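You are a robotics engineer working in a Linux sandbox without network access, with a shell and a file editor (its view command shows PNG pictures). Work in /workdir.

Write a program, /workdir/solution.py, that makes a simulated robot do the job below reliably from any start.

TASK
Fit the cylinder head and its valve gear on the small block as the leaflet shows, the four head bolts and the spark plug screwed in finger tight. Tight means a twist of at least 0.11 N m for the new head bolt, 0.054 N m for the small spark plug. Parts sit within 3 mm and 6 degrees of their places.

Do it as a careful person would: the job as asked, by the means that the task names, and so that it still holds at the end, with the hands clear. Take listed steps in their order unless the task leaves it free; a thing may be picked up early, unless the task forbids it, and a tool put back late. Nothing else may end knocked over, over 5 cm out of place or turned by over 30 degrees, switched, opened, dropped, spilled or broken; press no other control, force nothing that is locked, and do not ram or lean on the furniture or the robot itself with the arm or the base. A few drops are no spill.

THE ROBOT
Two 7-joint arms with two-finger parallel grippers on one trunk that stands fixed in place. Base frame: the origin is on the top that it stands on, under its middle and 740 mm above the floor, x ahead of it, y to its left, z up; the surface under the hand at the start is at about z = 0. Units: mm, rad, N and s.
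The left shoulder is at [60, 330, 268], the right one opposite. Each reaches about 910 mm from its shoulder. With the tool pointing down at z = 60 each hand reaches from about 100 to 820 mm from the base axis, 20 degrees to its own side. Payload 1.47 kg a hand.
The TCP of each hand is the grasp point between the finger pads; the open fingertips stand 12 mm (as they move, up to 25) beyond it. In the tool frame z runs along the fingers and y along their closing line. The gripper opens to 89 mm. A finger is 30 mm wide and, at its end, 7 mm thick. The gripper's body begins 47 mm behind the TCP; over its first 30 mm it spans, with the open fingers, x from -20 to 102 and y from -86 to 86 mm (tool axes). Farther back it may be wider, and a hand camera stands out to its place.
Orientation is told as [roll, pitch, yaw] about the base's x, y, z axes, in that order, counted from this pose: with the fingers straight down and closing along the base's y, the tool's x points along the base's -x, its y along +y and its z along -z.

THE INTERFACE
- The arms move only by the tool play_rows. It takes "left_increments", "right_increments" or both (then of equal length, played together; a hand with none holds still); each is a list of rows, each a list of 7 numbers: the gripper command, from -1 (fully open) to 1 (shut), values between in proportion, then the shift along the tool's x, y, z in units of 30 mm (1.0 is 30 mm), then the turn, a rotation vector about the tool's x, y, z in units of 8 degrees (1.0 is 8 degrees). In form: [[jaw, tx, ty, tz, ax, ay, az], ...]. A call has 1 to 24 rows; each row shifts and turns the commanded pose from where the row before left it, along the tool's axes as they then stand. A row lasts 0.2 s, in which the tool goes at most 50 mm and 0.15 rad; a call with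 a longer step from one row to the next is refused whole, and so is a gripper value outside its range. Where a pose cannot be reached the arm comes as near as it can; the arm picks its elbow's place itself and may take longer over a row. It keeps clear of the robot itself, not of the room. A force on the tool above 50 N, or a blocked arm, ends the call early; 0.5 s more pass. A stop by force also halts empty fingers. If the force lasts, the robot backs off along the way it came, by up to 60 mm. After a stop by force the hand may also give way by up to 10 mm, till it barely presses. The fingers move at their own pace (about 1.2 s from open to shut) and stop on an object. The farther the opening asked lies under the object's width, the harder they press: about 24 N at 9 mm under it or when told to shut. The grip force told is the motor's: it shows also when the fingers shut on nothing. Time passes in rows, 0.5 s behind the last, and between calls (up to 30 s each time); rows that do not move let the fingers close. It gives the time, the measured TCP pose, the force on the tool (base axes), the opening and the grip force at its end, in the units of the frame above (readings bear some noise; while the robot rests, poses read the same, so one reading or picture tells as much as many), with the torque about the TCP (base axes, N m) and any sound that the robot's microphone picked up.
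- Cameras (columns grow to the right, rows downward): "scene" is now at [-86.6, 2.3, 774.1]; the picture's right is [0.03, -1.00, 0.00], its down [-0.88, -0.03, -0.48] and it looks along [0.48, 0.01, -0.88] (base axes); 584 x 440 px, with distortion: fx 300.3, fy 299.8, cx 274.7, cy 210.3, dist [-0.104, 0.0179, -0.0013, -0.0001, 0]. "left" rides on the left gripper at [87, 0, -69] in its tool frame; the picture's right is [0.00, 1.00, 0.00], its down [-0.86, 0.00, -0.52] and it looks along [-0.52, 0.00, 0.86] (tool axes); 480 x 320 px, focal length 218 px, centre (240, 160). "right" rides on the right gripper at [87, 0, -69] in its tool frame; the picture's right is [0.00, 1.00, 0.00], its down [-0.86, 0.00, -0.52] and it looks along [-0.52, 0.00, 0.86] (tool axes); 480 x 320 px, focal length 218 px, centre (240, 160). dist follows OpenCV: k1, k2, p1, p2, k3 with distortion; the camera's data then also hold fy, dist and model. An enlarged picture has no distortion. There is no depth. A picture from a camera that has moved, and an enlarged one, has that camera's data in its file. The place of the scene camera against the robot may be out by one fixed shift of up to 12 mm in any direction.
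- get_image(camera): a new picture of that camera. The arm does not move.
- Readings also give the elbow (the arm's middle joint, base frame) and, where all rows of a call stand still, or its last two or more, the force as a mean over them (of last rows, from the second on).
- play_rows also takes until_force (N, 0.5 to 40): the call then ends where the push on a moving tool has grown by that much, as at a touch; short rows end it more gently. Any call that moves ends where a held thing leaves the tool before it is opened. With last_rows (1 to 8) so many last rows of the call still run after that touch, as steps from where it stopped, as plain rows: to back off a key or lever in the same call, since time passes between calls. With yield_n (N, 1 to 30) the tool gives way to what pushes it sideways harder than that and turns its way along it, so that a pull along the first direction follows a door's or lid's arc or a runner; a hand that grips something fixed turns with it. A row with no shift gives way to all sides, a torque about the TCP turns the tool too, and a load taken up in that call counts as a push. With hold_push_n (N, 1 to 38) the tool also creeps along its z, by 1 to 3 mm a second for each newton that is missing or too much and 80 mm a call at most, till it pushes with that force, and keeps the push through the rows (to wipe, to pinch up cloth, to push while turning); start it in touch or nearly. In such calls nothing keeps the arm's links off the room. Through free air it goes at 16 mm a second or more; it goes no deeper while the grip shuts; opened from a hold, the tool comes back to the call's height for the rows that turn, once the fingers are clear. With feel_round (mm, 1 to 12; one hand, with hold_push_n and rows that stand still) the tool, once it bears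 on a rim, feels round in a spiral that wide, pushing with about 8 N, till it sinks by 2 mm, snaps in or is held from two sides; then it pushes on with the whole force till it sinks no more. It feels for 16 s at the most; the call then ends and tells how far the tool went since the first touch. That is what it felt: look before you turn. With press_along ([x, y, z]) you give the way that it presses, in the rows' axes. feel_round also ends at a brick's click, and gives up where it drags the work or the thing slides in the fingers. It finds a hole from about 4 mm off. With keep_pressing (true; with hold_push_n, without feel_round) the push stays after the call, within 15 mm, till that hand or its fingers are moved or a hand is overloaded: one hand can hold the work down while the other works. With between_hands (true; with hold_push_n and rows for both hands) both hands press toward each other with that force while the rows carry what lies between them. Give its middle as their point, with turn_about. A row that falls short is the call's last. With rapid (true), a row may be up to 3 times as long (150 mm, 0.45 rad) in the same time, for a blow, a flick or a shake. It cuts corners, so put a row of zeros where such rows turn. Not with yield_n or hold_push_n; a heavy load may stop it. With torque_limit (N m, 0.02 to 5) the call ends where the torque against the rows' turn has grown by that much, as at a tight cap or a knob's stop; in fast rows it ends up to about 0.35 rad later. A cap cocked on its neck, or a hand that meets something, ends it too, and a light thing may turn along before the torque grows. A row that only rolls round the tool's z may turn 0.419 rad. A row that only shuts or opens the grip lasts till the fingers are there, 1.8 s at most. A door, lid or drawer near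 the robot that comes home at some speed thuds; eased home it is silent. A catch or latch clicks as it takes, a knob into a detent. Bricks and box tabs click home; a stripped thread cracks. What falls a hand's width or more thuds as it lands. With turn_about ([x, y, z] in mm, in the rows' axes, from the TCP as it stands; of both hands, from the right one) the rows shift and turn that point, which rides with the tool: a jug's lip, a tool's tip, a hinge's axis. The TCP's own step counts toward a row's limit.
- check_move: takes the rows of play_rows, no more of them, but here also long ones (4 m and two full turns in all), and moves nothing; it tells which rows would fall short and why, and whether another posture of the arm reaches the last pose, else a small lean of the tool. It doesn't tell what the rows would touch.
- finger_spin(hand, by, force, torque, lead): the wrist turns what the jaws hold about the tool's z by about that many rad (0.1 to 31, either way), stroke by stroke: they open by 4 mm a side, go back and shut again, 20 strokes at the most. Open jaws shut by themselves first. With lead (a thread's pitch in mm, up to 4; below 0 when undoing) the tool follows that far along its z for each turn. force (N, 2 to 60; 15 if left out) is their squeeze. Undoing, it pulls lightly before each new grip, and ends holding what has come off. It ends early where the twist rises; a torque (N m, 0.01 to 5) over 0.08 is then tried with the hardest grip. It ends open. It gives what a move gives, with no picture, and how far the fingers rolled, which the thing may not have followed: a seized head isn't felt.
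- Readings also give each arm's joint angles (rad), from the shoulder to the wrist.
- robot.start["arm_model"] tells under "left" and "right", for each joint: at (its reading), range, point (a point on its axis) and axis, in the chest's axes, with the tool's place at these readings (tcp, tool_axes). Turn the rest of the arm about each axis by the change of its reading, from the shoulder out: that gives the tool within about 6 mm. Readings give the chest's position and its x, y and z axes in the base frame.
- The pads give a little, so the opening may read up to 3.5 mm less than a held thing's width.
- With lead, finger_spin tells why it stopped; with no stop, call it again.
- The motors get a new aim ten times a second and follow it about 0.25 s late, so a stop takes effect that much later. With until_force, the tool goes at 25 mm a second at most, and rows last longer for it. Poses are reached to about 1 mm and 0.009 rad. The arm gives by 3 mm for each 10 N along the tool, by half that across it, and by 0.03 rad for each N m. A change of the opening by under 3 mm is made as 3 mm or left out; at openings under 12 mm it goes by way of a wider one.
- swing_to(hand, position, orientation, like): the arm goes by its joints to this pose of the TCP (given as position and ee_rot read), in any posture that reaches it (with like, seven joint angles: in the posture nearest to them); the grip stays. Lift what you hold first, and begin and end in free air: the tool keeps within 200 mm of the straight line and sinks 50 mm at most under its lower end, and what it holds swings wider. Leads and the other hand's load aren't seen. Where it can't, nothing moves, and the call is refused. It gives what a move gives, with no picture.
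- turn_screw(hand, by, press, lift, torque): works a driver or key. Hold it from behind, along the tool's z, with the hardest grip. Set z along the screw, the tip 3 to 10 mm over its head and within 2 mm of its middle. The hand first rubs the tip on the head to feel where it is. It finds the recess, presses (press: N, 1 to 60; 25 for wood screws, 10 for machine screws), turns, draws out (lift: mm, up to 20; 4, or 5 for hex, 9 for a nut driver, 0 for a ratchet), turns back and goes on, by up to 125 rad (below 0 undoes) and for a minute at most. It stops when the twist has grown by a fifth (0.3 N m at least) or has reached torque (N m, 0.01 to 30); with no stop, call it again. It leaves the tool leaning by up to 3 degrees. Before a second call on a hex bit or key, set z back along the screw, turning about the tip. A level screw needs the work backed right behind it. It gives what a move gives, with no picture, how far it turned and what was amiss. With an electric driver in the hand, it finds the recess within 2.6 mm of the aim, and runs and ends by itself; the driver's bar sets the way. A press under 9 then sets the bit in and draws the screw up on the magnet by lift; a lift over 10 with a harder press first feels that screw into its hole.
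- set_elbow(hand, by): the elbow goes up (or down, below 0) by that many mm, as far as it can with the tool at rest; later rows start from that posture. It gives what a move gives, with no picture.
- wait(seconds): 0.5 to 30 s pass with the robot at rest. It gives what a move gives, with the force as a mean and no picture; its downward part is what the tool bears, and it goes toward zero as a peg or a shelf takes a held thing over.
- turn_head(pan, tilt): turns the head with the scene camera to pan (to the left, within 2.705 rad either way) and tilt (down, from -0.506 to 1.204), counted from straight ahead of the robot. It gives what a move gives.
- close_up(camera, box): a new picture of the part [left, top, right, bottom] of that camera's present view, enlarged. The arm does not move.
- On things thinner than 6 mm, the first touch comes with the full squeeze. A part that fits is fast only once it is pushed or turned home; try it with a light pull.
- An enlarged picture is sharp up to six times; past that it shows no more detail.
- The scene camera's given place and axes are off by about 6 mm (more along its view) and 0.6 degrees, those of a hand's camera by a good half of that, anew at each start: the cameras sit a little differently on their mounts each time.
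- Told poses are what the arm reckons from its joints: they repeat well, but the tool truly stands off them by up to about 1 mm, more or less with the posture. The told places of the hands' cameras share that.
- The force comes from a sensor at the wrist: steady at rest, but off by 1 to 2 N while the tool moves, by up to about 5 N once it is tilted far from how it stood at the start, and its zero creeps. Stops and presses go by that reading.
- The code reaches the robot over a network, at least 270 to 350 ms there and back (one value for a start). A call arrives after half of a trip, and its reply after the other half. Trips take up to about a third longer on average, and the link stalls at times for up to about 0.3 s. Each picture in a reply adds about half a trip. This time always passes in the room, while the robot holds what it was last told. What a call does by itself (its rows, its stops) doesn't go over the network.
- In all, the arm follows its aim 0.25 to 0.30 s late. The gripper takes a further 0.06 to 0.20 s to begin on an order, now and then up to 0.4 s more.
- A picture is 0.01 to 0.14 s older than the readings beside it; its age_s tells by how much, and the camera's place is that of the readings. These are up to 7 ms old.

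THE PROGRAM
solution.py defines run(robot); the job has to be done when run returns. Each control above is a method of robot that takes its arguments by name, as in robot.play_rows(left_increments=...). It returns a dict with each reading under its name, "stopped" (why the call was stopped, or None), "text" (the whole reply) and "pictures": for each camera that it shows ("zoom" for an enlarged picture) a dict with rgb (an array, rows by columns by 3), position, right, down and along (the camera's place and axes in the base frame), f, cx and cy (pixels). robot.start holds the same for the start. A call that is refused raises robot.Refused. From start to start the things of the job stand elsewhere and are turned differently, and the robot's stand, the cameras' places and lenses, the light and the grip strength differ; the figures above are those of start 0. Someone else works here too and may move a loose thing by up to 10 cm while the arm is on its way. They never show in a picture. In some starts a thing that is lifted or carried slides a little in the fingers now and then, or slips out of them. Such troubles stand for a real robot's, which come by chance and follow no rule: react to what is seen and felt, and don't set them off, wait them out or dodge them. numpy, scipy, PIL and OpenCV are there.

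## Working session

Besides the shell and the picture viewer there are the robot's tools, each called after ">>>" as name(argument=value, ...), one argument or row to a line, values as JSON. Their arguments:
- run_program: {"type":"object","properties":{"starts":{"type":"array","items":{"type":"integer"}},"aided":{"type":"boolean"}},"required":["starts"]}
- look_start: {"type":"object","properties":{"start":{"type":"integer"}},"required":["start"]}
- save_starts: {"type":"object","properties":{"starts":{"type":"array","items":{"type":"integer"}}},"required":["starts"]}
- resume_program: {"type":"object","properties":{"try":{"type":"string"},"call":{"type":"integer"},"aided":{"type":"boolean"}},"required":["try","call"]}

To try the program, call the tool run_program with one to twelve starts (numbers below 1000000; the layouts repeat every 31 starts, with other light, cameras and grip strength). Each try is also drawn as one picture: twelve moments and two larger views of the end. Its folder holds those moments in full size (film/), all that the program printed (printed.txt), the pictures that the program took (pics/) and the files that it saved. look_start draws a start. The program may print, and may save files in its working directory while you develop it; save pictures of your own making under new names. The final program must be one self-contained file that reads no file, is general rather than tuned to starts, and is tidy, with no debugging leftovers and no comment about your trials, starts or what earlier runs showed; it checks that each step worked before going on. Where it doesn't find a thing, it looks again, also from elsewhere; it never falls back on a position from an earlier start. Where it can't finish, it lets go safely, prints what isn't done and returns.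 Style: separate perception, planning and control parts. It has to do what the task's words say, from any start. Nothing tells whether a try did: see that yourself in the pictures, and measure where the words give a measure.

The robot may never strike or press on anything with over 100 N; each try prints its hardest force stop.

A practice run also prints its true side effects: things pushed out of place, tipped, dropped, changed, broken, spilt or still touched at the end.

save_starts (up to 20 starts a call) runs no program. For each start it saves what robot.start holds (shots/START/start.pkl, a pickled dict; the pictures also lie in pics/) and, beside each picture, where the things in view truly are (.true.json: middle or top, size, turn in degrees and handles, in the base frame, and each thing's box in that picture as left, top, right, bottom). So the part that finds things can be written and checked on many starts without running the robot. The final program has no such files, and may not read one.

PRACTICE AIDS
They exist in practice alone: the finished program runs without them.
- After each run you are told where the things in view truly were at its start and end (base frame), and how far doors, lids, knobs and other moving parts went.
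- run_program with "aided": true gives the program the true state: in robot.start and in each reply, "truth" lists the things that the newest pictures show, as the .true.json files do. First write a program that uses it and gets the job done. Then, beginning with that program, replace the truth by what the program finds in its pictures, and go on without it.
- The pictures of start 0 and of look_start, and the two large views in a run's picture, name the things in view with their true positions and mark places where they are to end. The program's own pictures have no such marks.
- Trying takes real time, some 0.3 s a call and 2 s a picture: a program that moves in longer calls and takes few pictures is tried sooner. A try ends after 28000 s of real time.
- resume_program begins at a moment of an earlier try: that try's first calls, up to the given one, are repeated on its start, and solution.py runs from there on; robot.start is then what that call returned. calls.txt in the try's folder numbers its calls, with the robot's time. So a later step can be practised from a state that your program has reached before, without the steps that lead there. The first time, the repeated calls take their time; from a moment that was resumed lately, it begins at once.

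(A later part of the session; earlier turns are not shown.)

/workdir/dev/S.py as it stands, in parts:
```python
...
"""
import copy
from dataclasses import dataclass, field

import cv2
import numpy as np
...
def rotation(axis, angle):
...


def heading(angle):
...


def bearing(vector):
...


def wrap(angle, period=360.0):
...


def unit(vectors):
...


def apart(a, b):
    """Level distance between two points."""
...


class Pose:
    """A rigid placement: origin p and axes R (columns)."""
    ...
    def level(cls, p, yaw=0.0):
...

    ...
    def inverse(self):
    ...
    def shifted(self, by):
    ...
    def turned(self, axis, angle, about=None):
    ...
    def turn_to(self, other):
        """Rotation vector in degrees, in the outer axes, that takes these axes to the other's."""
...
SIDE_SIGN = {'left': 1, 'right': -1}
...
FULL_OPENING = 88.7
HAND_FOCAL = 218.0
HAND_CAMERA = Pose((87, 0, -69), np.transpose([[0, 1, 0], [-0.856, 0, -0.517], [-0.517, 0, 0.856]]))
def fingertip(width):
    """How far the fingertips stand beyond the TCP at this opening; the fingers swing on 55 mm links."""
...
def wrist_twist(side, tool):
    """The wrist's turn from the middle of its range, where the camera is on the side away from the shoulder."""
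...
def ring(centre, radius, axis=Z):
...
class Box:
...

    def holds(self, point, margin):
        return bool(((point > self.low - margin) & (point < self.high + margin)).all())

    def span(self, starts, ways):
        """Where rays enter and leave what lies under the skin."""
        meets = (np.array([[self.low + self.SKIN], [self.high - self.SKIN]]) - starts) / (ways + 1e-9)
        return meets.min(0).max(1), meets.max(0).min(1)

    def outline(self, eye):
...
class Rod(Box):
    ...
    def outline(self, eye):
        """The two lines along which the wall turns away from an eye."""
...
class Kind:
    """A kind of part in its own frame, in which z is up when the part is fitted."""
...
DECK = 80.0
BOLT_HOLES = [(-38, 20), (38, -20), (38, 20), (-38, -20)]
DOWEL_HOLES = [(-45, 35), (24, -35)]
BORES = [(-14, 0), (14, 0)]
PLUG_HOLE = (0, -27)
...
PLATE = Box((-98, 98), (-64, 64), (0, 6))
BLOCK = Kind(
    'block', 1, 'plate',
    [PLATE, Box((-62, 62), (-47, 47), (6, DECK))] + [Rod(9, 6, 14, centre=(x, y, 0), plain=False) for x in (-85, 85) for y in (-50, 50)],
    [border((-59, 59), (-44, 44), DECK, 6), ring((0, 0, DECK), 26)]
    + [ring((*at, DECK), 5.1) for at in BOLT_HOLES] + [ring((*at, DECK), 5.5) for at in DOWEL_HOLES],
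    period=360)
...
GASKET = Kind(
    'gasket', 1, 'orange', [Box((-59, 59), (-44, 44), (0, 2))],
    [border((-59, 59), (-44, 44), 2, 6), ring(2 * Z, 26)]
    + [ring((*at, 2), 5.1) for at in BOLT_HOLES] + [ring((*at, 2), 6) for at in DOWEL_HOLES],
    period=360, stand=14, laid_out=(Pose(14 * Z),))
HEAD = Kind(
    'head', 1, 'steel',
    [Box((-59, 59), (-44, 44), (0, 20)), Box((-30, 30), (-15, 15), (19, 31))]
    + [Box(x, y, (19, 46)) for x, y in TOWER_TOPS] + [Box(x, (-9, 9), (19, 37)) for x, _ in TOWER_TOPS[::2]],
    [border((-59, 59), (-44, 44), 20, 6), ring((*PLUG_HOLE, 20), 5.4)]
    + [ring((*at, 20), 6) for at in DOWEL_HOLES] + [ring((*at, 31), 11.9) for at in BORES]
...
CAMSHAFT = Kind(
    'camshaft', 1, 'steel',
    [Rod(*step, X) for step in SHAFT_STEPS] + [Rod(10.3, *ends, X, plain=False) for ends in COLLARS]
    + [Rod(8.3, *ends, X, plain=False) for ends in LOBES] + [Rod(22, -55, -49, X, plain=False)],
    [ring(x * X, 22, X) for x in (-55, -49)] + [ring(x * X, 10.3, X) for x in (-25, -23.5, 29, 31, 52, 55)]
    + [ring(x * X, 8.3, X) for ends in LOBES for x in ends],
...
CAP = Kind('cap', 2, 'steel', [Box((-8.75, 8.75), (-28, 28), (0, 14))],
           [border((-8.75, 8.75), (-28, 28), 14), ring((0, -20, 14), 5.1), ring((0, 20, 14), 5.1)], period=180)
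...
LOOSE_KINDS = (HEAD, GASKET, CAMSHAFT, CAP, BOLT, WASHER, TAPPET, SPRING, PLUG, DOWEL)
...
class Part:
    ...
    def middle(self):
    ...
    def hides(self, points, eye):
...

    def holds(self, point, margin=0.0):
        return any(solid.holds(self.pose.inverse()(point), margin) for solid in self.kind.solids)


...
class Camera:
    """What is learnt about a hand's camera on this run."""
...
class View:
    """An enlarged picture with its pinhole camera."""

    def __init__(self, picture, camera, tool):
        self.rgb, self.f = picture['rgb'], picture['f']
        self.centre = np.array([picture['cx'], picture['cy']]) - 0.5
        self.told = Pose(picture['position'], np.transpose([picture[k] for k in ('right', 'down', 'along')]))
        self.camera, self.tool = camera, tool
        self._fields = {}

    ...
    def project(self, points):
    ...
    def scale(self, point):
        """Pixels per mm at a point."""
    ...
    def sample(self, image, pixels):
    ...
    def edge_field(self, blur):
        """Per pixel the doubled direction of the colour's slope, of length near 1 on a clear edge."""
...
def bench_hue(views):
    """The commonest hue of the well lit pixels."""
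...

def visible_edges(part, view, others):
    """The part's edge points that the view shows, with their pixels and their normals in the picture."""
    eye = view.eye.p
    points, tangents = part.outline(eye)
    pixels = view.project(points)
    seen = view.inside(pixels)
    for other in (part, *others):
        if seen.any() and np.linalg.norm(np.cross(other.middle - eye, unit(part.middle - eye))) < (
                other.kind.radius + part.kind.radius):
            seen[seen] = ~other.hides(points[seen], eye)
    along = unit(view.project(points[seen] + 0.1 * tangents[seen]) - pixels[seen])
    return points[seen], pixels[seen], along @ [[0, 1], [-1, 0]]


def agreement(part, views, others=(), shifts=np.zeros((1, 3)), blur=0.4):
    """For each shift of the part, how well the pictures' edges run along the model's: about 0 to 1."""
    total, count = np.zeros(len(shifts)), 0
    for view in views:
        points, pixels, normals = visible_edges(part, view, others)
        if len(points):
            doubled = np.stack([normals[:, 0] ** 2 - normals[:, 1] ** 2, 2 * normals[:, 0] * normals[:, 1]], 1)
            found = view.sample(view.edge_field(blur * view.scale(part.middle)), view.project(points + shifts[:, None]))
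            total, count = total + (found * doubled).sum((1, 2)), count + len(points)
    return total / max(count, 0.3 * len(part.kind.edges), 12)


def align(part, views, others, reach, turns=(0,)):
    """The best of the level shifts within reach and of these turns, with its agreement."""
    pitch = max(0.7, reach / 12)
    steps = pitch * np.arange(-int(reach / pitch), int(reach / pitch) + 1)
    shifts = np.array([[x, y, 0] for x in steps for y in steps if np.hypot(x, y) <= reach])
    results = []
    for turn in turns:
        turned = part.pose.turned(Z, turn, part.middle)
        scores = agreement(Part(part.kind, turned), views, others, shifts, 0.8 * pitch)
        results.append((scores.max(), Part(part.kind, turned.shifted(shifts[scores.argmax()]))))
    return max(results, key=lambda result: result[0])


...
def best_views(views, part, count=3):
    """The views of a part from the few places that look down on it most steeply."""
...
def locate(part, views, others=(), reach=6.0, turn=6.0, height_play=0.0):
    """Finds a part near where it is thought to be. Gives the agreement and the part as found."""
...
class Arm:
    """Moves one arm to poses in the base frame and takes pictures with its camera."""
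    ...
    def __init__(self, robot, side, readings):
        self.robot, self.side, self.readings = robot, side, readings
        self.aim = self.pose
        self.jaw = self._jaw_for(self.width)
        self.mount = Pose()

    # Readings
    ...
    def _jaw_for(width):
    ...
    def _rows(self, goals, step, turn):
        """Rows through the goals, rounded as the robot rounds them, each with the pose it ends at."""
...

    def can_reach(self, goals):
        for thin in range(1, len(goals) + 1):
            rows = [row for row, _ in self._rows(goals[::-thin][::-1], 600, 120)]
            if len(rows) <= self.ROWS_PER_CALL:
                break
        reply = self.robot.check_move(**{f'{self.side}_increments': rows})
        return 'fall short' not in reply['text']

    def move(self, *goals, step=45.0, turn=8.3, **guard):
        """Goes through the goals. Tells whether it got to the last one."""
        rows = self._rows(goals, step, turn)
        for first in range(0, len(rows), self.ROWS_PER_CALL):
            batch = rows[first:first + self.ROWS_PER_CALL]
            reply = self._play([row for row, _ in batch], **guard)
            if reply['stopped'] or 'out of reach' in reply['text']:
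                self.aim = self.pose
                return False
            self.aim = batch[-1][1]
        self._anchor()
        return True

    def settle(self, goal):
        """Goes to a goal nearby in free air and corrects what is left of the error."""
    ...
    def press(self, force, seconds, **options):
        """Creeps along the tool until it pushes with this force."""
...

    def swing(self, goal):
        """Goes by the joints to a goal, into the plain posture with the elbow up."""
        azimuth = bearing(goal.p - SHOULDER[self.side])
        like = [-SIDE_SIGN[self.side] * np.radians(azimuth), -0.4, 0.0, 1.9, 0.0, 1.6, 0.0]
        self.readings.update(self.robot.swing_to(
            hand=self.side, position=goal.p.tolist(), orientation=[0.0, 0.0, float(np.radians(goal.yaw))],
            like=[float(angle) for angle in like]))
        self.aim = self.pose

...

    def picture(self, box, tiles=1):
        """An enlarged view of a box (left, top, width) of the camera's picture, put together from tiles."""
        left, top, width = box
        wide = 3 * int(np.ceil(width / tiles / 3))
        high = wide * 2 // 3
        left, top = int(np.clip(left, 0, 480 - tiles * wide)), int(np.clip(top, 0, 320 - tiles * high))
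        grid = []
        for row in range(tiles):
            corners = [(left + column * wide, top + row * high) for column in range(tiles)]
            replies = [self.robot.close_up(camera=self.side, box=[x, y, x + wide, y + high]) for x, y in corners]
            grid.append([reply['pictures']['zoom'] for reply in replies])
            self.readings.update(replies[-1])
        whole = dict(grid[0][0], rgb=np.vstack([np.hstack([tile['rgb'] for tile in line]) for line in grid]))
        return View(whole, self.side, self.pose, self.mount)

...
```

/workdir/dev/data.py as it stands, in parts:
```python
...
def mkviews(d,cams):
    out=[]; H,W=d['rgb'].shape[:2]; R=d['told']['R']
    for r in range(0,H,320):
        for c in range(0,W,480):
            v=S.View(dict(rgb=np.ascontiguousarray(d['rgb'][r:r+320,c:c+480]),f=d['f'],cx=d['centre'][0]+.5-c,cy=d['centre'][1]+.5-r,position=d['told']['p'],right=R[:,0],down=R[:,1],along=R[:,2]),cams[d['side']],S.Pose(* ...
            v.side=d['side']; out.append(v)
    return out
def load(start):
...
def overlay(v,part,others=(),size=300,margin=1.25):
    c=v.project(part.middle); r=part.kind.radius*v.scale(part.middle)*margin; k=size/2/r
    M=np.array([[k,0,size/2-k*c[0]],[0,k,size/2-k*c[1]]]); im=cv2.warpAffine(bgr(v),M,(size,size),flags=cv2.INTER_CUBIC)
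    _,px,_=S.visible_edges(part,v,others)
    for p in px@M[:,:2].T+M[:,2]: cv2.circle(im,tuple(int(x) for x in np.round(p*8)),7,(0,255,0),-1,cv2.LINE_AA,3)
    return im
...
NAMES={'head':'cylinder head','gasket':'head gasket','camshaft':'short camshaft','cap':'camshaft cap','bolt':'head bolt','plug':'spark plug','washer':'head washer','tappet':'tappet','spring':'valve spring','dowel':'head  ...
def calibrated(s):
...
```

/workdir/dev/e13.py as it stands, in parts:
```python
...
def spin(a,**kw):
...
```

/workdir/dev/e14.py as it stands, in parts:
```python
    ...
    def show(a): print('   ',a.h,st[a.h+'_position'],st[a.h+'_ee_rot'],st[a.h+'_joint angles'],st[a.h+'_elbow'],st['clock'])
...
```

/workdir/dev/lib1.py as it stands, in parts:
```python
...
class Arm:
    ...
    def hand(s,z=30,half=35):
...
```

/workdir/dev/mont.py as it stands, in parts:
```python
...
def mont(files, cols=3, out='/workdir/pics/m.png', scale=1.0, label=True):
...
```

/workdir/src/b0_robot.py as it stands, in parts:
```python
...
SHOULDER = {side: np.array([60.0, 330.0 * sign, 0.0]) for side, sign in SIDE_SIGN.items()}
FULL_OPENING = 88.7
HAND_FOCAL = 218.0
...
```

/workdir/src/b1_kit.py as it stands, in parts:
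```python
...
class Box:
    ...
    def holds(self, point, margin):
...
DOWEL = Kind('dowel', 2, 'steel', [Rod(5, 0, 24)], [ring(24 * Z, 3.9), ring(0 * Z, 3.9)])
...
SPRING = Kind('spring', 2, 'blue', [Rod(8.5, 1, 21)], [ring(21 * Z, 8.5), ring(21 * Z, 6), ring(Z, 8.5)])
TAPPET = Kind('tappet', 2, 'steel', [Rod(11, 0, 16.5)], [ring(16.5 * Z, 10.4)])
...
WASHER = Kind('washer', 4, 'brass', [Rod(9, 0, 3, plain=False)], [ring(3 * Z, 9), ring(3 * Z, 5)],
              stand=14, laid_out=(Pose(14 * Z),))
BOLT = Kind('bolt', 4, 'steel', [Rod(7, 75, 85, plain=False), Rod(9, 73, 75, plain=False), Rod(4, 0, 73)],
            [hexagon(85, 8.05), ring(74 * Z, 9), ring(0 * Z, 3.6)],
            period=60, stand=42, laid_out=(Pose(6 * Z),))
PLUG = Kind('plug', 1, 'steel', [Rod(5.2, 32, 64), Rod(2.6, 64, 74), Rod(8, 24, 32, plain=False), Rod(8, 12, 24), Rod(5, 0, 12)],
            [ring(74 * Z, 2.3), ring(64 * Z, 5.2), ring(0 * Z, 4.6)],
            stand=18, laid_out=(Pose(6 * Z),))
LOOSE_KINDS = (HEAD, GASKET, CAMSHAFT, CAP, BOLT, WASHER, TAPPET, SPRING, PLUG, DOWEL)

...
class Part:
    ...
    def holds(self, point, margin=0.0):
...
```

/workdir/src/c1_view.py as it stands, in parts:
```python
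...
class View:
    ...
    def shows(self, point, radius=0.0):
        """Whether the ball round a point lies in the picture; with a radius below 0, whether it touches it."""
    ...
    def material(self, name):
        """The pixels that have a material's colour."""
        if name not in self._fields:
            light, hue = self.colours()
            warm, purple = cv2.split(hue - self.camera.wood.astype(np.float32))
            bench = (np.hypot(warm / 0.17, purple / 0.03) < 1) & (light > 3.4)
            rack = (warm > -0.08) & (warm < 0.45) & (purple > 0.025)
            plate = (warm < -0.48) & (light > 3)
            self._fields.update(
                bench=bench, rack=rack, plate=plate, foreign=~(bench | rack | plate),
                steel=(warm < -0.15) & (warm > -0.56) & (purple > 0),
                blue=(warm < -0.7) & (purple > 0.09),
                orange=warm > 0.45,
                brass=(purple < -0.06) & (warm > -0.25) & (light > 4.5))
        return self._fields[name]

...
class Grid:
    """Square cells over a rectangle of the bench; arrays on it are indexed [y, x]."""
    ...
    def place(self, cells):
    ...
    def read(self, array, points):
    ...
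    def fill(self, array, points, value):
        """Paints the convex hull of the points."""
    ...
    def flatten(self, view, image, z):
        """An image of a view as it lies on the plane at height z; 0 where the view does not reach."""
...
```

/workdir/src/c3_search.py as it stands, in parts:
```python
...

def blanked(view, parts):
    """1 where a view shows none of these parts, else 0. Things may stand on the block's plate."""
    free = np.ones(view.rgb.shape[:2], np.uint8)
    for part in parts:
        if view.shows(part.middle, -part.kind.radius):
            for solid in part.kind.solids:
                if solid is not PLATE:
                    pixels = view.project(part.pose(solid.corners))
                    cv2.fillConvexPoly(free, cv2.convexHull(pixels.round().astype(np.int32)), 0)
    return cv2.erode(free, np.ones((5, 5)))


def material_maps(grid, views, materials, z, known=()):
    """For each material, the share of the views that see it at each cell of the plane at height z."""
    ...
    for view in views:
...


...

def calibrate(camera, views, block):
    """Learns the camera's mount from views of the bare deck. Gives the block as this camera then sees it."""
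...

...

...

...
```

```bash
cd /workdir; python3 - <<'E'
p='/workdir/src/c3_search.py'; s=open(p).read()
a=s.index('def material_maps'); b=s.index('def calibrate(')
s=s[:a]+'''def material_map(views, material, z, known=()):
    """The share of the views that see a material at each cell of the plane at height z."""
    sums = np.zeros((*BENCH.shape, 2), np.float32)
    for view in views:
        free = blanked(view, known)
        sums += BENCH.flatten(view, cv2.merge([free, free * view.material(material)]), z)
    return sums[..., 1] / np.maximum(sums[..., 0], 0.5)


def signed_distance(mask):
    """For each cell of the bench the mm to the mask; below 0 inside it."""
    outside, inside = (cv2.distanceTransform(side.astype(np.uint8), cv2.DIST_L2, 5) for side in (~mask, mask))
    return BENCH.pitch * np.clip(outside - inside, -500, 500)


def find_clutter(views):
    """Where the bench ends, or bears something wider than any part: the leaflet, a bottle, the robot."""
    labels, _ = ndimage.label(material_map(views, 'ground', 0) > 0.2)
    taken = labels != 1 + np.bincount(labels.ravel())[1:].argmax()
    core = (signed_distance(taken) < -54) | (signed_distance(labels == 0) < -30) & (material_map(views, 'any', 0) < 0.5)
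    return taken & (signed_distance(core) < 80)


def likely_places(part, views, known, clutter, count):
    """The part, shifted and turned to where a patch of its colour has its size and shape."""
    solids = [part.pose(solid.corners) for solid in part.kind.solids]
    corners = np.vstack(solids)[:, :2]
    share = material_map(views, part.kind.material, solids[0][:, 2].max(), known)
    half = BENCH.pitch * np.ceil(np.hypot(*corners.T).max() / BENCH.pitch + 4)
    stamp = Grid([-half] * 2, [half + BENCH.pitch / 2] * 2, BENCH.pitch)
    yaws, scores = np.arange(0, max(part.period, 1), 10), []
    for yaw in yaws:
        inner = np.zeros(stamp.shape, np.float32)
        for points in solids:
            stamp.fill(inner, points @ rotation(Z, yaw).T, 1)
        rim = cv2.dilate(inner, np.ones((7, 7))) - inner
        scores.append(cv2.filter2D(share ** 2, -1, inner / inner.sum()) - cv2.filter2D(share, -1, 0.7 * rim / rim.sum()))
    best, best_yaw = np.max(scores, 0), yaws[np.argmax(scores, 0)]
    window = 2 * int(np.ptp(corners, axis=0).min() / 2 / BENCH.pitch + 1) + 1
    peaks = (best == ndimage.maximum_filter(best, window)) & (best > 0.04) & (signed_distance(clutter) > 4)
    rows, columns = np.nonzero(peaks)
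    order = np.argsort(-best[rows, columns])[:count]
    return [Part(part.kind, Pose.level([*BENCH.place((column, row)), 0], best_yaw[row, column]) @ part.pose)
            for row, column in zip(rows[order], columns[order])]


def search(kind, views, known, clutter, poses=None, height_play=0.0):
    """The parts of a kind that the views show, apart from those known, each with its agreement, the best first."""
    results = []
    for pose in poses or kind.laid_out:
        for guess in likely_places(Part(kind, pose), views, known, clutter, kind.count + int(2 + 80 / kind.radius)):
            near = best_views(views, guess)
            for flip in ((0, 180) if guess.period == 360 else (0,)) if near else ():
                part = Part(kind, guess.pose.turned(Z, flip, guess.middle))
                results.append(locate(part, near, known, 5 + kind.radius / 10, 30 if guess.period == 60 else 8, height_play))
    found = []
    for score, part in sorted(results, key=lambda result: -result[0]):
        if not any(other.holds(part.middle, 2) or part.holds(other.middle, 2) for other in [*known, *(p for _, p in found)]):
            found.append((score, part))
    return found


'''+s[b:]
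s=s.replace('''def blanked(''','''BENCH = Grid((-40, -800), (760, 800), 2.0)


def blanked(''')
open(p,'w').write(s)
p='/workdir/src/c1_view.py'; s=open(p).read()
s=s.replace("bench=bench, rack=rack, plate=plate, foreign=~(bench | rack | plate),","any=np.ones_like(bench), bare=bench | plate, ground=bench | rack | plate, plate=plate,").replace("orange=warm > 0.45","orange=warm > 0.25")
open(p,'w').write(s)
p='/workdir/src/b1_kit.py'; s=open(p).read()
s=s.replace("CAP, BOLT, WASHER, TAPPET, SPRING, PLUG, DOWEL","CAP, TAPPET, SPRING, WASHER, BOLT, PLUG, DOWEL")
open(p,'w').write(s)
E
cat > dev/t9.py <<'E'
import sys; sys.path.insert(0,'/workdir/dev')
from data import *
ims=[]; maps=[]
for s in map(int,sys.argv[1:]):
    d=calibrated(s); known=[d['block']]; t=time.time(); line=f'{s}:'; cl=S.find_clutter(d['views'])
    maps.append((np.dstack([cl,1-S.material_map(d['views'],'bare',3),0*cl]).transpose(1,0,2)[::-1,::-1]*255).astype(np.uint8)[::2,::2])
    for kind in S.LOOSE_KINDS:
        r=S.search(kind,d['views'],known,cl)
        tr=[np.array(x['centre']) for x in d['truth'] if NAMES[kind.name] in x['name']]
        line+=f' {kind.name[:4]}'
        for sc,p in r[:kind.count]:
            e=min([S.apart(p.middle,c) for c in tr],default=-1) if len(tr)>=kind.count else 0; line+=f' {sc*100:.0f}'+(f'(!{e:.0f})' if e>3 else '')
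            known.append(p)
            if e>3 or sc<.5: ims.append(overlay(max(S.best_views(d['views'],p),key=lambda v:v.shows(p.middle,p.kind.radius/2)),p,size=200,margin=1.3))
        if len(r)>kind.count: line+=f' /{r[kind.count][0]*100:.0f}'
        if len(r)<kind.count: line+=' MISSING'
    print(line,f'{time.time()-t:.0f}s')
if ims: mont(ims[:28],7)
mont(maps,4,out='/workdir/pics/n.png')
E
python3 dev/t9.py 0 1 2 3 4 5 6 7 8 9 10 11
```

```text
0: head 92 /8 gask 95 /8 cams 39 /18 cap 97 96 /21 tapp 89 82 /20 spri 89 79 /31 wash 86 85 84 82 bolt 79 19 15 13 /12 plug 21 /14 dowe 62 42 /26 26s
1: head 87 /18 gask 94 /17 cams 15(!513) /8 cap 96 95 /40 tapp 83 79 /31 spri 83 82 wash 89 88 87 85 bolt 18 16 9 7 /7 plug 29 /18 dowe 80 38(!748) /36 27s
2: head 87 /9 gask 93 /9 cams 41 /19 cap 97 96 /35 tapp 85 82 /34 spri 90 87 wash 91 91 90 89 bolt 23 17 13 10 /9 plug 59 /11 dowe 87 68 /39 29s
3: head 89 /11 gask 94 /17 cams 42(!3) /16 cap 92 92 /36 tapp 86 81 /19 spri 85 84 wash 94 92 92 91 /8 bolt 79 17 14 12 /8 plug 32 /8 dowe 83 58 /46 27s
4: head 91 /8 gask 97 /15 cams 58 /20 cap 91 90 /39 tapp 89 89 /38 spri 87 86 wash 93 93 93 91 bolt 24 18 17 16 /11 plug 21 /12 dowe 71 68 /31 25s
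5: head 92 /7 gask 95 /20 cams 41 /16 cap 97 96 /37 tapp 85 84 /21 spri 90 82 wash 95 86 86 84 bolt 28 17 16 14 /12 plug 20 /14 dowe 77 76 /23 27s
6: head 82 /12 gask 90 /4 cams 42 /16 cap 95 73 /24 tapp 89 85 /33 spri 87 80 wash 94 92 90 89 bolt 24 23 21 21 /16 plug 62 /9 dowe 81 74 /29 20s
7: head 91 /9 gask 96 /21 cams 39 /26 cap 95 94 /35 tapp 88 79 /27 spri 89 84 wash 93 92 91 90 bolt 21(!441) 18(!322) 13(!296) 11(!335) /11 plug 14(!271) /10 dowe 81 56(!583) /27 26s
8: head 92 /8 gask 94 /14 cams 15(!505) /13 cap 94 89 /34 tapp 86 70 /44 spri 89 79 /31 wash 95 94 94 93 bolt 19 13 12 8 /8 plug 20 /10 dowe 83 81 /49 27s
9: head 92 /13 gask 97 /16 cams 24 /24 cap 97 96 /24 tapp 86 85 /34 spri 89 85 wash 88 85 85 79 bolt 27 25 24 21 /13 plug 26 /9 dowe 86 73 /31 24s
10: head 80 /6 gask 82 /9 cams 35 /12 cap 96 84 /21 tapp 85 80 /21 spri 86 84 wash 91 90 90 79 bolt 78 17 16 10 /8 plug 14 /13 dowe 66 66 /19 26s
11: head 87 /8 gask 89 /9 cams 38 /13 cap 94 92 /37 tapp 95 85 /24 spri 88 86 wash 91 91 91 90 bolt 20 18 13 12 /8 plug 21 /16 dowe 86 73 /26 24s
```

View /workdir/pics/m.png

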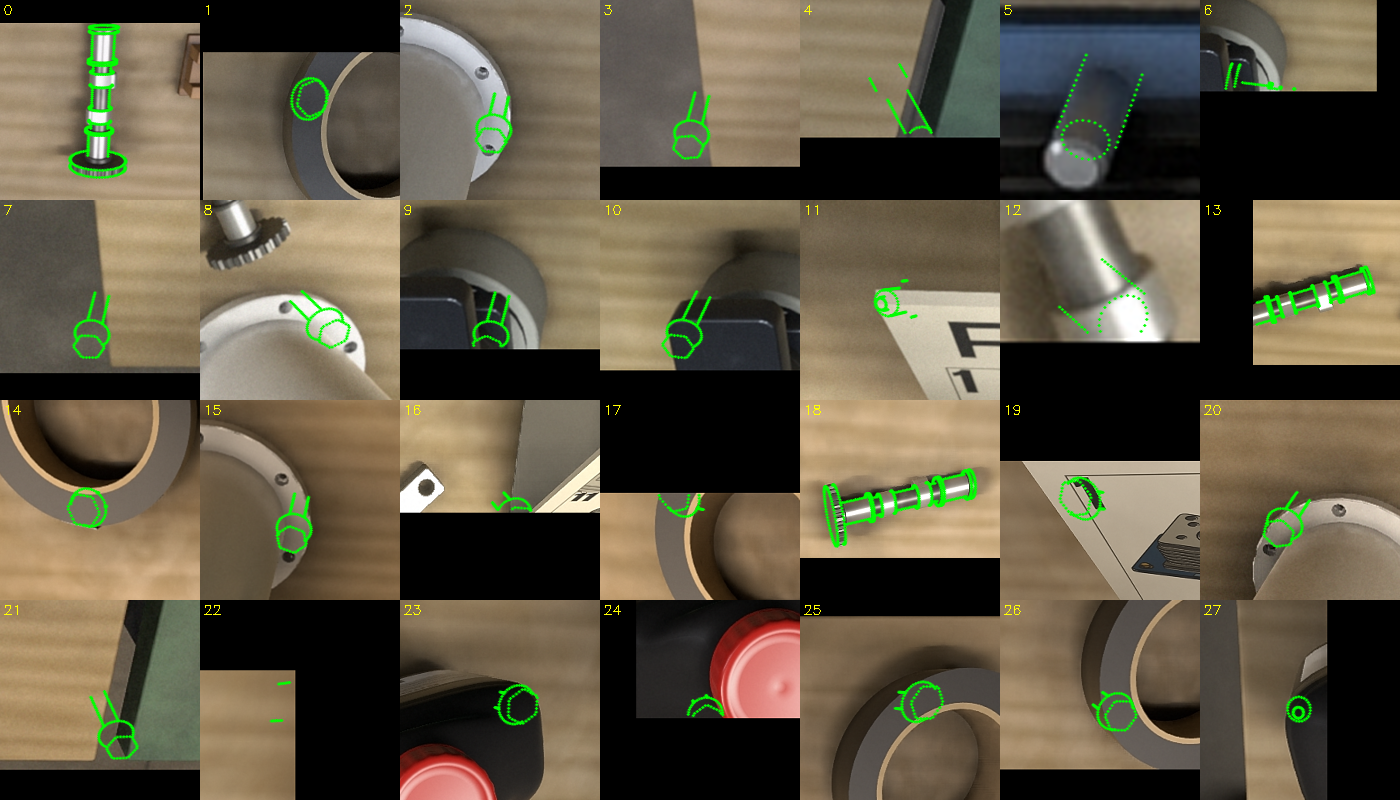

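View /workdir/pics/n.png

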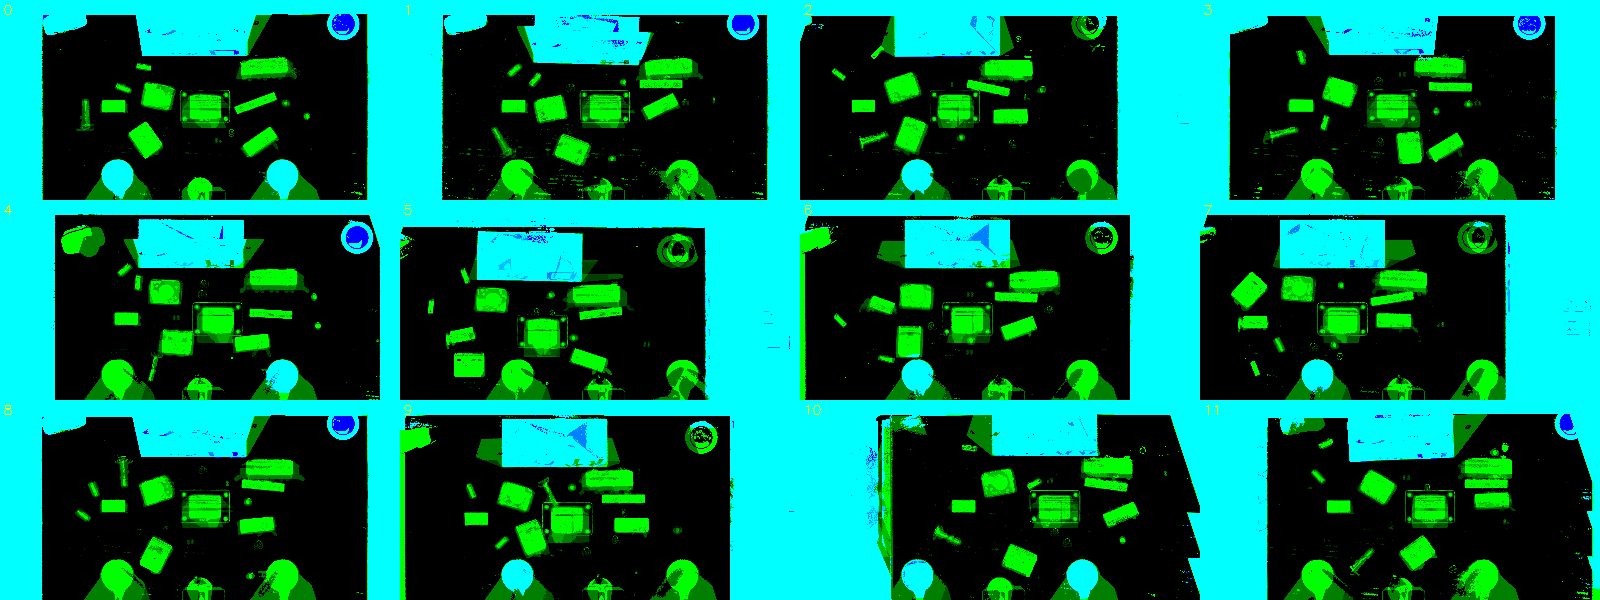

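```bash
cd /workdir; python3 - <<'E'
p='/workdir/src/c3_search.py'; s=open(p).read()
s=s.replace("scores.append(cv2.filter2D(share ** 2, -1, inner / inner.sum()) - cv2.filter2D(share, -1, 0.7 * rim / rim.sum()))","scores.append(cv2.filter2D(share ** 2, -1, inner / inner.sum() - rim_weight * rim / rim.sum()))")
s=s.replace("    yaws, scores = np.arange(0, max(part.period, 1), 10), []","    rim_weight = 2.5 if part.kind.radius < 50 else 1.2\n    yaws, scores = np.arange(0, max(part.period, 1), 10), []")
s=s.replace('''    return taken & (signed_distance(core) < 80)
''','''    clutter = (taken & (signed_distance(core) < 80)).astype(np.uint8)
    for centre, radius in ROBOT_FEET:
        BENCH.fill(clutter, ring(centre, radius)[:, 0], 1)
    return clutter > 0
''')
s=s.replace("(best > 0.04)","(best > 0.02)")
open(p,'w').write(s)
p='/workdir/src/b0_robot.py'; s=open(p).read()
s=s.replace("FULL_OPENING = ","ROBOT_FEET = [(np.zeros(3), 50.0)] + [(shoulder, 63.0) for shoulder in SHOULDER.values()]\nFULL_OPENING = ")
open(p,'w').write(s)
E
python3 dev/t9.py 0 1 2 3 4 5 > /tmp/a.txt & sleep 1; sed 's/m.png/m2.png/; s/mont(ims\[:28\],7)/mont(ims[:28],7,out="\/workdir\/pics\/m2.png")/' dev/t9.py > dev/t9b.py; python3 dev/t9b.py 6 7 8 9 10 11 > /tmp/b.txt; wait; cat /tmp/a.txt /tmp/b.txt; python3 dev/mont.py 1 1 pics/m.png pics/m2.png
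```

```text
0: head 92 /4 gask 95 /11 cams 39 /18 cap 97 96 /12 tapp 89 82 /35 spri 89 79 /31 wash 86 85 84 82 bolt 79 74 73 69 /22 plug 59 /21 dowe 62 42 /35 25s
1: head 87 /16 gask 94 /17 cams 41 /15 cap 96 95 /14 tapp 83 79 /38 spri 83 82 wash 89 88 87 85 bolt 76 69 66 65 /5 plug 62 /20 dowe 80 73 /27 24s
2: head 87 /9 gask 93 /10 cams 41 /19 cap 97 96 /23 tapp 85 82 /69 spri 90 87 wash 91 91 90 89 bolt 82 79 77 68 /22 plug 59 /11 dowe 87 68 /39 27s
3: head 89 /6 gask 94 /9 cams 42(!3) /16 cap 92 92 /16 tapp 86 81 /31 spri 85 84 wash 94 92 92 91 /8 bolt 81 79 77 76 /14 plug 59 /29 dowe 83 58 /28 25s
4: head 91 /8 gask 97 /15 cams 58 /20 cap 91 90 /13 tapp 89 89 /40 spri 87 86 wash 94 93 93 91 bolt 82 75 74 74 /21 plug 61 /21 dowe 71 68 /33 24s
5: head 92 /11 gask 95 /11 cams 41 /16 cap 97 96 /23 tapp 85 84 /23 spri 90 82 wash 95 86 86 84 bolt 71 65 64 64 /26 plug 61 /40 dowe 77 76 /32 25s
6: head 82 /12 gask 90 /17 cams 42 /16 cap 95 73 /23 tapp 89 85 /41 spri 87 80 wash 94 92 90 89 bolt 79 77 73 72 /21 plug 62 /31 dowe 81 74 /36 21s
7: head 91 /8 gask 96 /24 cams 39 /26 cap 95 94 /20 tapp 88 79 /69 spri 89 84 wash 93 92 91 90 bolt 83 77 74 73 /13 plug 64 /35 dowe 81 76(!591) /56 24s
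8: head 92 /5 gask 94 /14 cams 51 /18 cap 94 89 /14 tapp 86 70 /40 spri 89 79 /31 wash 95 94 94 93 bolt 81 76 73 72 /17 plug 64 /20 dowe 83 81 /29 22s
9: head 92 /13 gask 97 /15 cams 24 /24 cap 97 96 /19 tapp 86 85 /23 spri 89 85 wash 88 85 85 79 bolt 81 76 76 69 /-2 plug 66 /35 dowe 86 73 /29 21s
10: head 80 /6 gask 82 /9 cams 35 /12 cap 96 84 /14 tapp 85 80 /28 spri 86 84 wash 91 90 90 79 bolt 78 78 76 68 /18 plug 56 /17 dowe 66 66 /32 27s
11: head 87 /6 gask 89 /17 cams 38 /13 cap 94 92 /12 tapp 95 85 /48 spri 88 86 /22 wash 91 91 91 90 bolt 76 73 72 68 /28 plug 58 /17 dowe 86 73 /26 23s
```

View /workdir/pics/m.png

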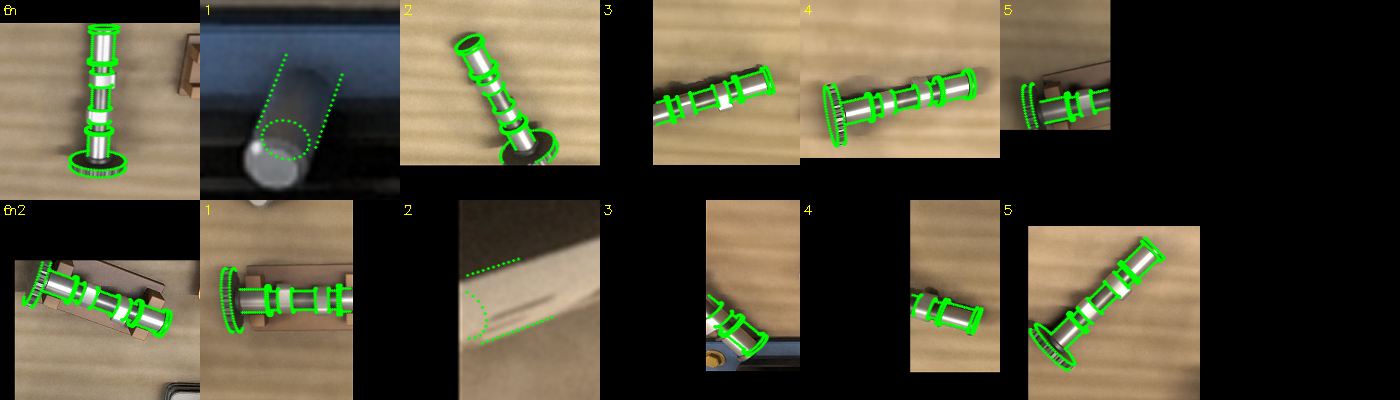

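```bash
cd /workdir; python3 - <<'E'
p='src/b1_kit.py'; s=open(p).read()
s=s.replace('''    def holds(self, point, margin):
        return bool(((point > self.low - margin) & (point < self.high + margin)).all())

''','''    def _excess(self, points):
        return np.maximum(self.low - points, points - self.high)

    def distance(self, points):
        """The mm from each point to the surface; below 0 inside."""
        excess = self._excess(points)
        return np.linalg.norm(np.maximum(excess, 0), axis=-1) + np.minimum(excess.max(-1), 0)

    def surface(self, pitch):
        steps = [np.linspace(a, b, int(np.ceil((b - a) / pitch)) + 1) for a, b in zip(self.low, self.high)]
        points = np.stack(np.meshgrid(*steps), -1).reshape(-1, 3)
        return points[Box._excess(self, points).max(1) > -1e-6]

''')
s=s.replace('''    def span(self, starts, ways):
        enters, leaves = super()''','''    def _excess(self, points):
        radial = np.linalg.norm((points - self.ends[0]) * (1 - self.axis), axis=-1) - self.radius
        return np.stack([radial, super()._excess(points) @ self.axis], -1)

    def span(self, starts, ways):
        enters, leaves = super()''')
s=s.replace('''    def holds(self, point, margin=0.0):
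        return any(solid.holds(self.pose.inverse()(point), margin) for solid in self.kind.solids)
''','''    def distance(self, points):
        own = self.pose.inverse()(points)
        return np.min([solid.distance(own) for solid in self.kind.solids], 0)

    def moved(self, by):
        return Part(self.kind, by @ self.pose)


@lru_cache(maxsize=None)
def fingers(width):
    """The fingers and their links at this opening, in the tool's frame."""
    tip, half = fingertip(width), width / 2
    pieces = [(15, half, half + 7, tip - 9, tip), (15, half, half + 13.5, tip - 45, tip - 8),
              (17, half, half + 28, -48, tip - 44), (20, 0, half + 48, -77, -47)]
    solids = [Box((-x, x), sorted((sign * a, sign * b)), z) for x, a, b, *z in pieces for sign in (-1, 1)]
    return Kind('fingers', 1, '', solids, [np.zeros((0, 2, 3))])


HAND_BODY = [Box((-37, 37), (-50, 50), (-130, -65)), Box((-55, -33), (-30, 30), (-125, -80)),
             Box((37, 106), (-24, 24), (-100, -60))]


@lru_cache(maxsize=None)
def hand_points(width):
    """Points all over the hand at this opening, in the tool's frame."""
    solids = fingers(width).solids
    return np.vstack([solid.surface(7.5) for solid in solids[:4]] + [solid.surface(20) for solid in solids[4:] + HAND_BODY])
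''')
s=s.replace("period=360, stand=14, laid_out=(Pose(14 * Z),))","period=360, stand=6, laid_out=(Pose(14 * Z),))").replace("              stand=14, laid_out=(Pose(14 * Z),))","              stand=10, laid_out=(Pose(14 * Z),))")
open(p,'w').write(s)
p='src/a_geometry.py'; s=open(p).read()
s=s.replace("import copy\nfrom dataclasses import dataclass, field\n","from dataclasses import dataclass\nfrom functools import lru_cache\n")
open(p,'w').write(s)
p='src/c1_view.py'; s=open(p).read()
s=s.replace('''    def __init__(self, picture, camera, tool):''','''    def __init__(self, picture, camera, hand):''').replace("self.camera, self.tool = camera, tool","self.camera, self.hand = camera, hand")
s=s.replace('"""An enlarged picture with its pinhole camera."""','"""An enlarged picture with its pinhole camera, and the hand that may hide some of it."""')
open(p,'w').write(s)
p='src/c2_fit.py'; s=open(p).read()
a=s.index('def visible_edges'); b=s.index('def align')
s=s[:a]+'''def visible_edges(part, view, others):
    """The part's edge points that the view shows, with their pixels and their normals in the picture.

    Last comes the number of points that a wider picture from the same place would show.
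    """
    eye = view.eye.p
    points, tangents = part.outline(eye)
    for other in (part, view.hand, *others):
        aside = np.linalg.norm(np.cross(other.middle - eye, unit(part.middle - eye)))
        if aside < other.kind.radius + part.kind.radius:
            clear = ~other.hides(points, eye)
            points, tangents = points[clear], tangents[clear]
    pixels = view.project(points)
    seen = view.inside(pixels)
    along = unit(view.project(points[seen] + 0.1 * tangents[seen]) - pixels[seen])
    return points[seen], pixels[seen], along @ [[0, 1], [-1, 0]], len(points)


def agreement(part, views, others=(), shifts=np.zeros((1, 3)), blur=0.4):
    """For each shift of the part, how well the pictures' edges run along the model's: about 0 to 1."""
    total, count, least = np.zeros(len(shifts)), 0, 12
    for view in views:
        points, pixels, normals, unhidden = visible_edges(part, view, others)
        if len(points):
            doubled = np.stack([normals[:, 0] ** 2 - normals[:, 1] ** 2, 2 * normals[:, 0] * normals[:, 1]], 1)
            found = view.sample(view.edge_field(blur * view.scale(part.middle)), view.project(points + shifts[:, None]))
            total, count, least = total + (found * doubled).sum((1, 2)), count + len(points), max(least, 0.8 * unhidden)
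    return total / max(count, least)


'''+s[b:]
s=s.replace("    points, pixels, normals = visible_edges(part, view, others)\n    if not","    points, pixels, normals, _ = visible_edges(part, view, others)\n    if not")
open(p,'w').write(s)
p='src/c3_search.py'; s=open(p).read()
s=s.replace("other.holds(part.middle, 2) or part.holds(other.middle, 2)","min(other.distance(part.middle), part.distance(other.middle)) < 2")
s=s.replace("            near = best_views(views, guess)\n","            guess = resting(guess, known)\n            near = best_views(views, guess)\n")
s=s.replace('''def search(''','''def resting(part, known):
    """The part, lifted onto the block's plate where it would else be sunk in it."""
    corners = part.pose(part.kind.corners)
    for block in (other for other in known if other.kind is BLOCK):
        own = block.pose.inverse()(corners)
        sunk = (PLATE.distance(own * [1, 1, 0] + Z) < -0.5) & (own[:, 2] < PLATE.high[2])
        feet = own[:, 2] < own[:, 2].min() + 2
        if sunk[feet].mean() > 0.6:
            return part.moved(Pose((PLATE.high[2] - own[:, 2].min()) * Z))
        if sunk.any():
            return part.moved(Pose((PLATE.high[2] - own[sunk, 2].min()) / 2 * Z))
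    return part


def search(''')
open(p,'w').write(s)
p='src/e_control.py'; s=open(p).read()
s=s.replace("        self.mount = Pose()\n","        self.camera = Camera()\n")
a=s.index('    def picture(self')
s=s[:a]+'''    def pictures(self, left, top, width, tiles=1):
        """Enlarged views that tile a box of the camera's picture."""
        wide = 3 * int(np.ceil(width / tiles / 3))
        high = wide * 2 // 3
        left, top = int(np.clip(left, 0, 480 - tiles * wide)), int(np.clip(top, 0, 320 - tiles * high))
        views = []
        for row, column in np.ndindex(tiles, tiles):
            x, y = left + column * wide, top + row * high
            reply = self.robot.close_up(camera=self.side, box=[x, y, x + wide, y + high])
            self.readings.update(reply)
            views.append(View(reply['pictures']['zoom'], self.camera, Part(fingers(round(self.width)), self.pose)))
        return views

    def overview(self):
        """All that the camera sees beside the fingers."""
        return self.pictures(102, 6, 276, tiles=2)

    def pictures_of(self, points, margin, tiles=1):
        """Enlarged views that take in these points, and so many mm round them."""
        seen = (self.pose @ HAND_CAMERA @ self.camera.mount).inverse()(points)
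        depths = np.maximum(seen[:, 2:], 20)
        pixels = (240, 160) + HAND_FOCAL * seen[:, :2] / depths
        room = HAND_FOCAL * margin / depths
        low, high = np.clip([(pixels - room).min(0), (pixels + room).max(0)], 0, (480, 320))
        width = np.clip(max((high - low) * (1, 1.5)), 80 * tiles, 474)
        return self.pictures(*((low + high) / 2 - (width / 2, width / 3)), width, tiles)
'''
open(p,'w').write(s)
p='dev/data.py'; s=open(p).read()
s=s.replace("S.Pose(**d['tool']))","S.Part(S.fingers(89),S.Pose(**d['tool'])))").replace("_,px,_=S.visible_edges","_,px,_,_=S.visible_edges")
open(p,'w').write(s)
E
cat > src/c4_scene.py <<'E'


# ----------------------------------------------------------------------------------------------
# Perception: what stands where
# ----------------------------------------------------------------------------------------------

LEVELS = (6, 10, 18, 30, 44, 70, 100, 130, 165, 200, 240, 280)
CONVINCING = {CAMSHAFT: 0.22, PLUG: 0.42, DOWEL: 0.45}


def convincing(kind):
    """The least agreement at which a part is taken to be there."""
    return CONVINCING.get(kind, 0.5)


class Scene:
    """The parts as last seen, and the height of whatever else stands on the bench."""

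    def __init__(self):
        self.views, self.loose, self.fitted = [], [], []
        self.clutter = np.zeros(BENCH.shape, bool)
        self.reliefs = []
        self.block = None

    @property
    def parts(self):
        return [self.block, *self.fitted, *self.loose]

    def besides(self, *parts):
        return [other for other in self.parts if other not in parts]

    def fitted_one(self, kind):
        return next(part for part in self.fitted if part.kind is kind)

    def missing(self, kind):
        return kind.count - sum(part.kind is kind for part in self.fitted + self.loose)

    def see_block_at(self, pose):
        """Each arm has its own reckoning of the block; what is fitted on it goes along."""
        change = pose @ self.block.pose.inverse()
        for part in (self.block, *self.fitted):
            part.pose = change @ part.pose

    def find_block(self):
        self.clutter = find_clutter(self.views)
        cameras = {id(view.camera): view.camera for view in self.views}.values()
        results = [result for camera in cameras for result in search(
            BLOCK, [view for view in self.views if view.camera is camera], [], self.clutter, height_play=12)]
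        score, block = max(results, key=lambda result: result[0], default=(0, None))
        if score > 0.6:
            self.block = Part(BLOCK, Pose.level(block.pose.p * [1, 1, 0], block.pose.yaw))

    def find_missing(self, views, kinds=LOOSE_KINDS):
        for kind in kinds:
            if self.missing(kind) > 0:
                found = search(kind, views, self.parts, self.clutter)[:self.missing(kind)]
                self.loose += [part for score, part in found if score > convincing(kind)]
        self._line_up_washers()

    def _line_up_washers(self):
        """Washers on their rail get their x axis along it."""
        washers = [part for part in self.loose if part.kind is WASHER and part.on_stand]
        if len(washers) > 1:
            places = np.array([part.pose.p for part in washers])
            along = np.linalg.svd(places - places.mean(0))[2][0]
            for part in washers:
                part.pose = Pose.level(part.pose.p, bearing(along))

    def map_heights(self):
        """Racks get the height that goes with their parts; wider things reach up as far as no view sees through."""
        stuff = ndimage.binary_opening(material_map(self.views, 'not bare', 3, self.parts) > 0.7, np.ones((5, 5)))
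        heights = 30.0 * stuff
        places = BENCH.place(np.moveaxis(np.indices(BENCH.shape)[::-1], 0, -1))
        nearest = np.full(BENCH.shape, 30.0)
        for part in (part for part in self.loose if part.on_stand and part.kind is not CAMSHAFT):
            beyond = np.linalg.norm(places - part.middle[:2], axis=-1) - part.kind.radius / 3
            heights[stuff & (beyond < nearest)] = part.kind.stand
            nearest = np.minimum(nearest, beyond)
        foreign = stuff & (material_map(self.views, 'ground', 3) < 0.3)
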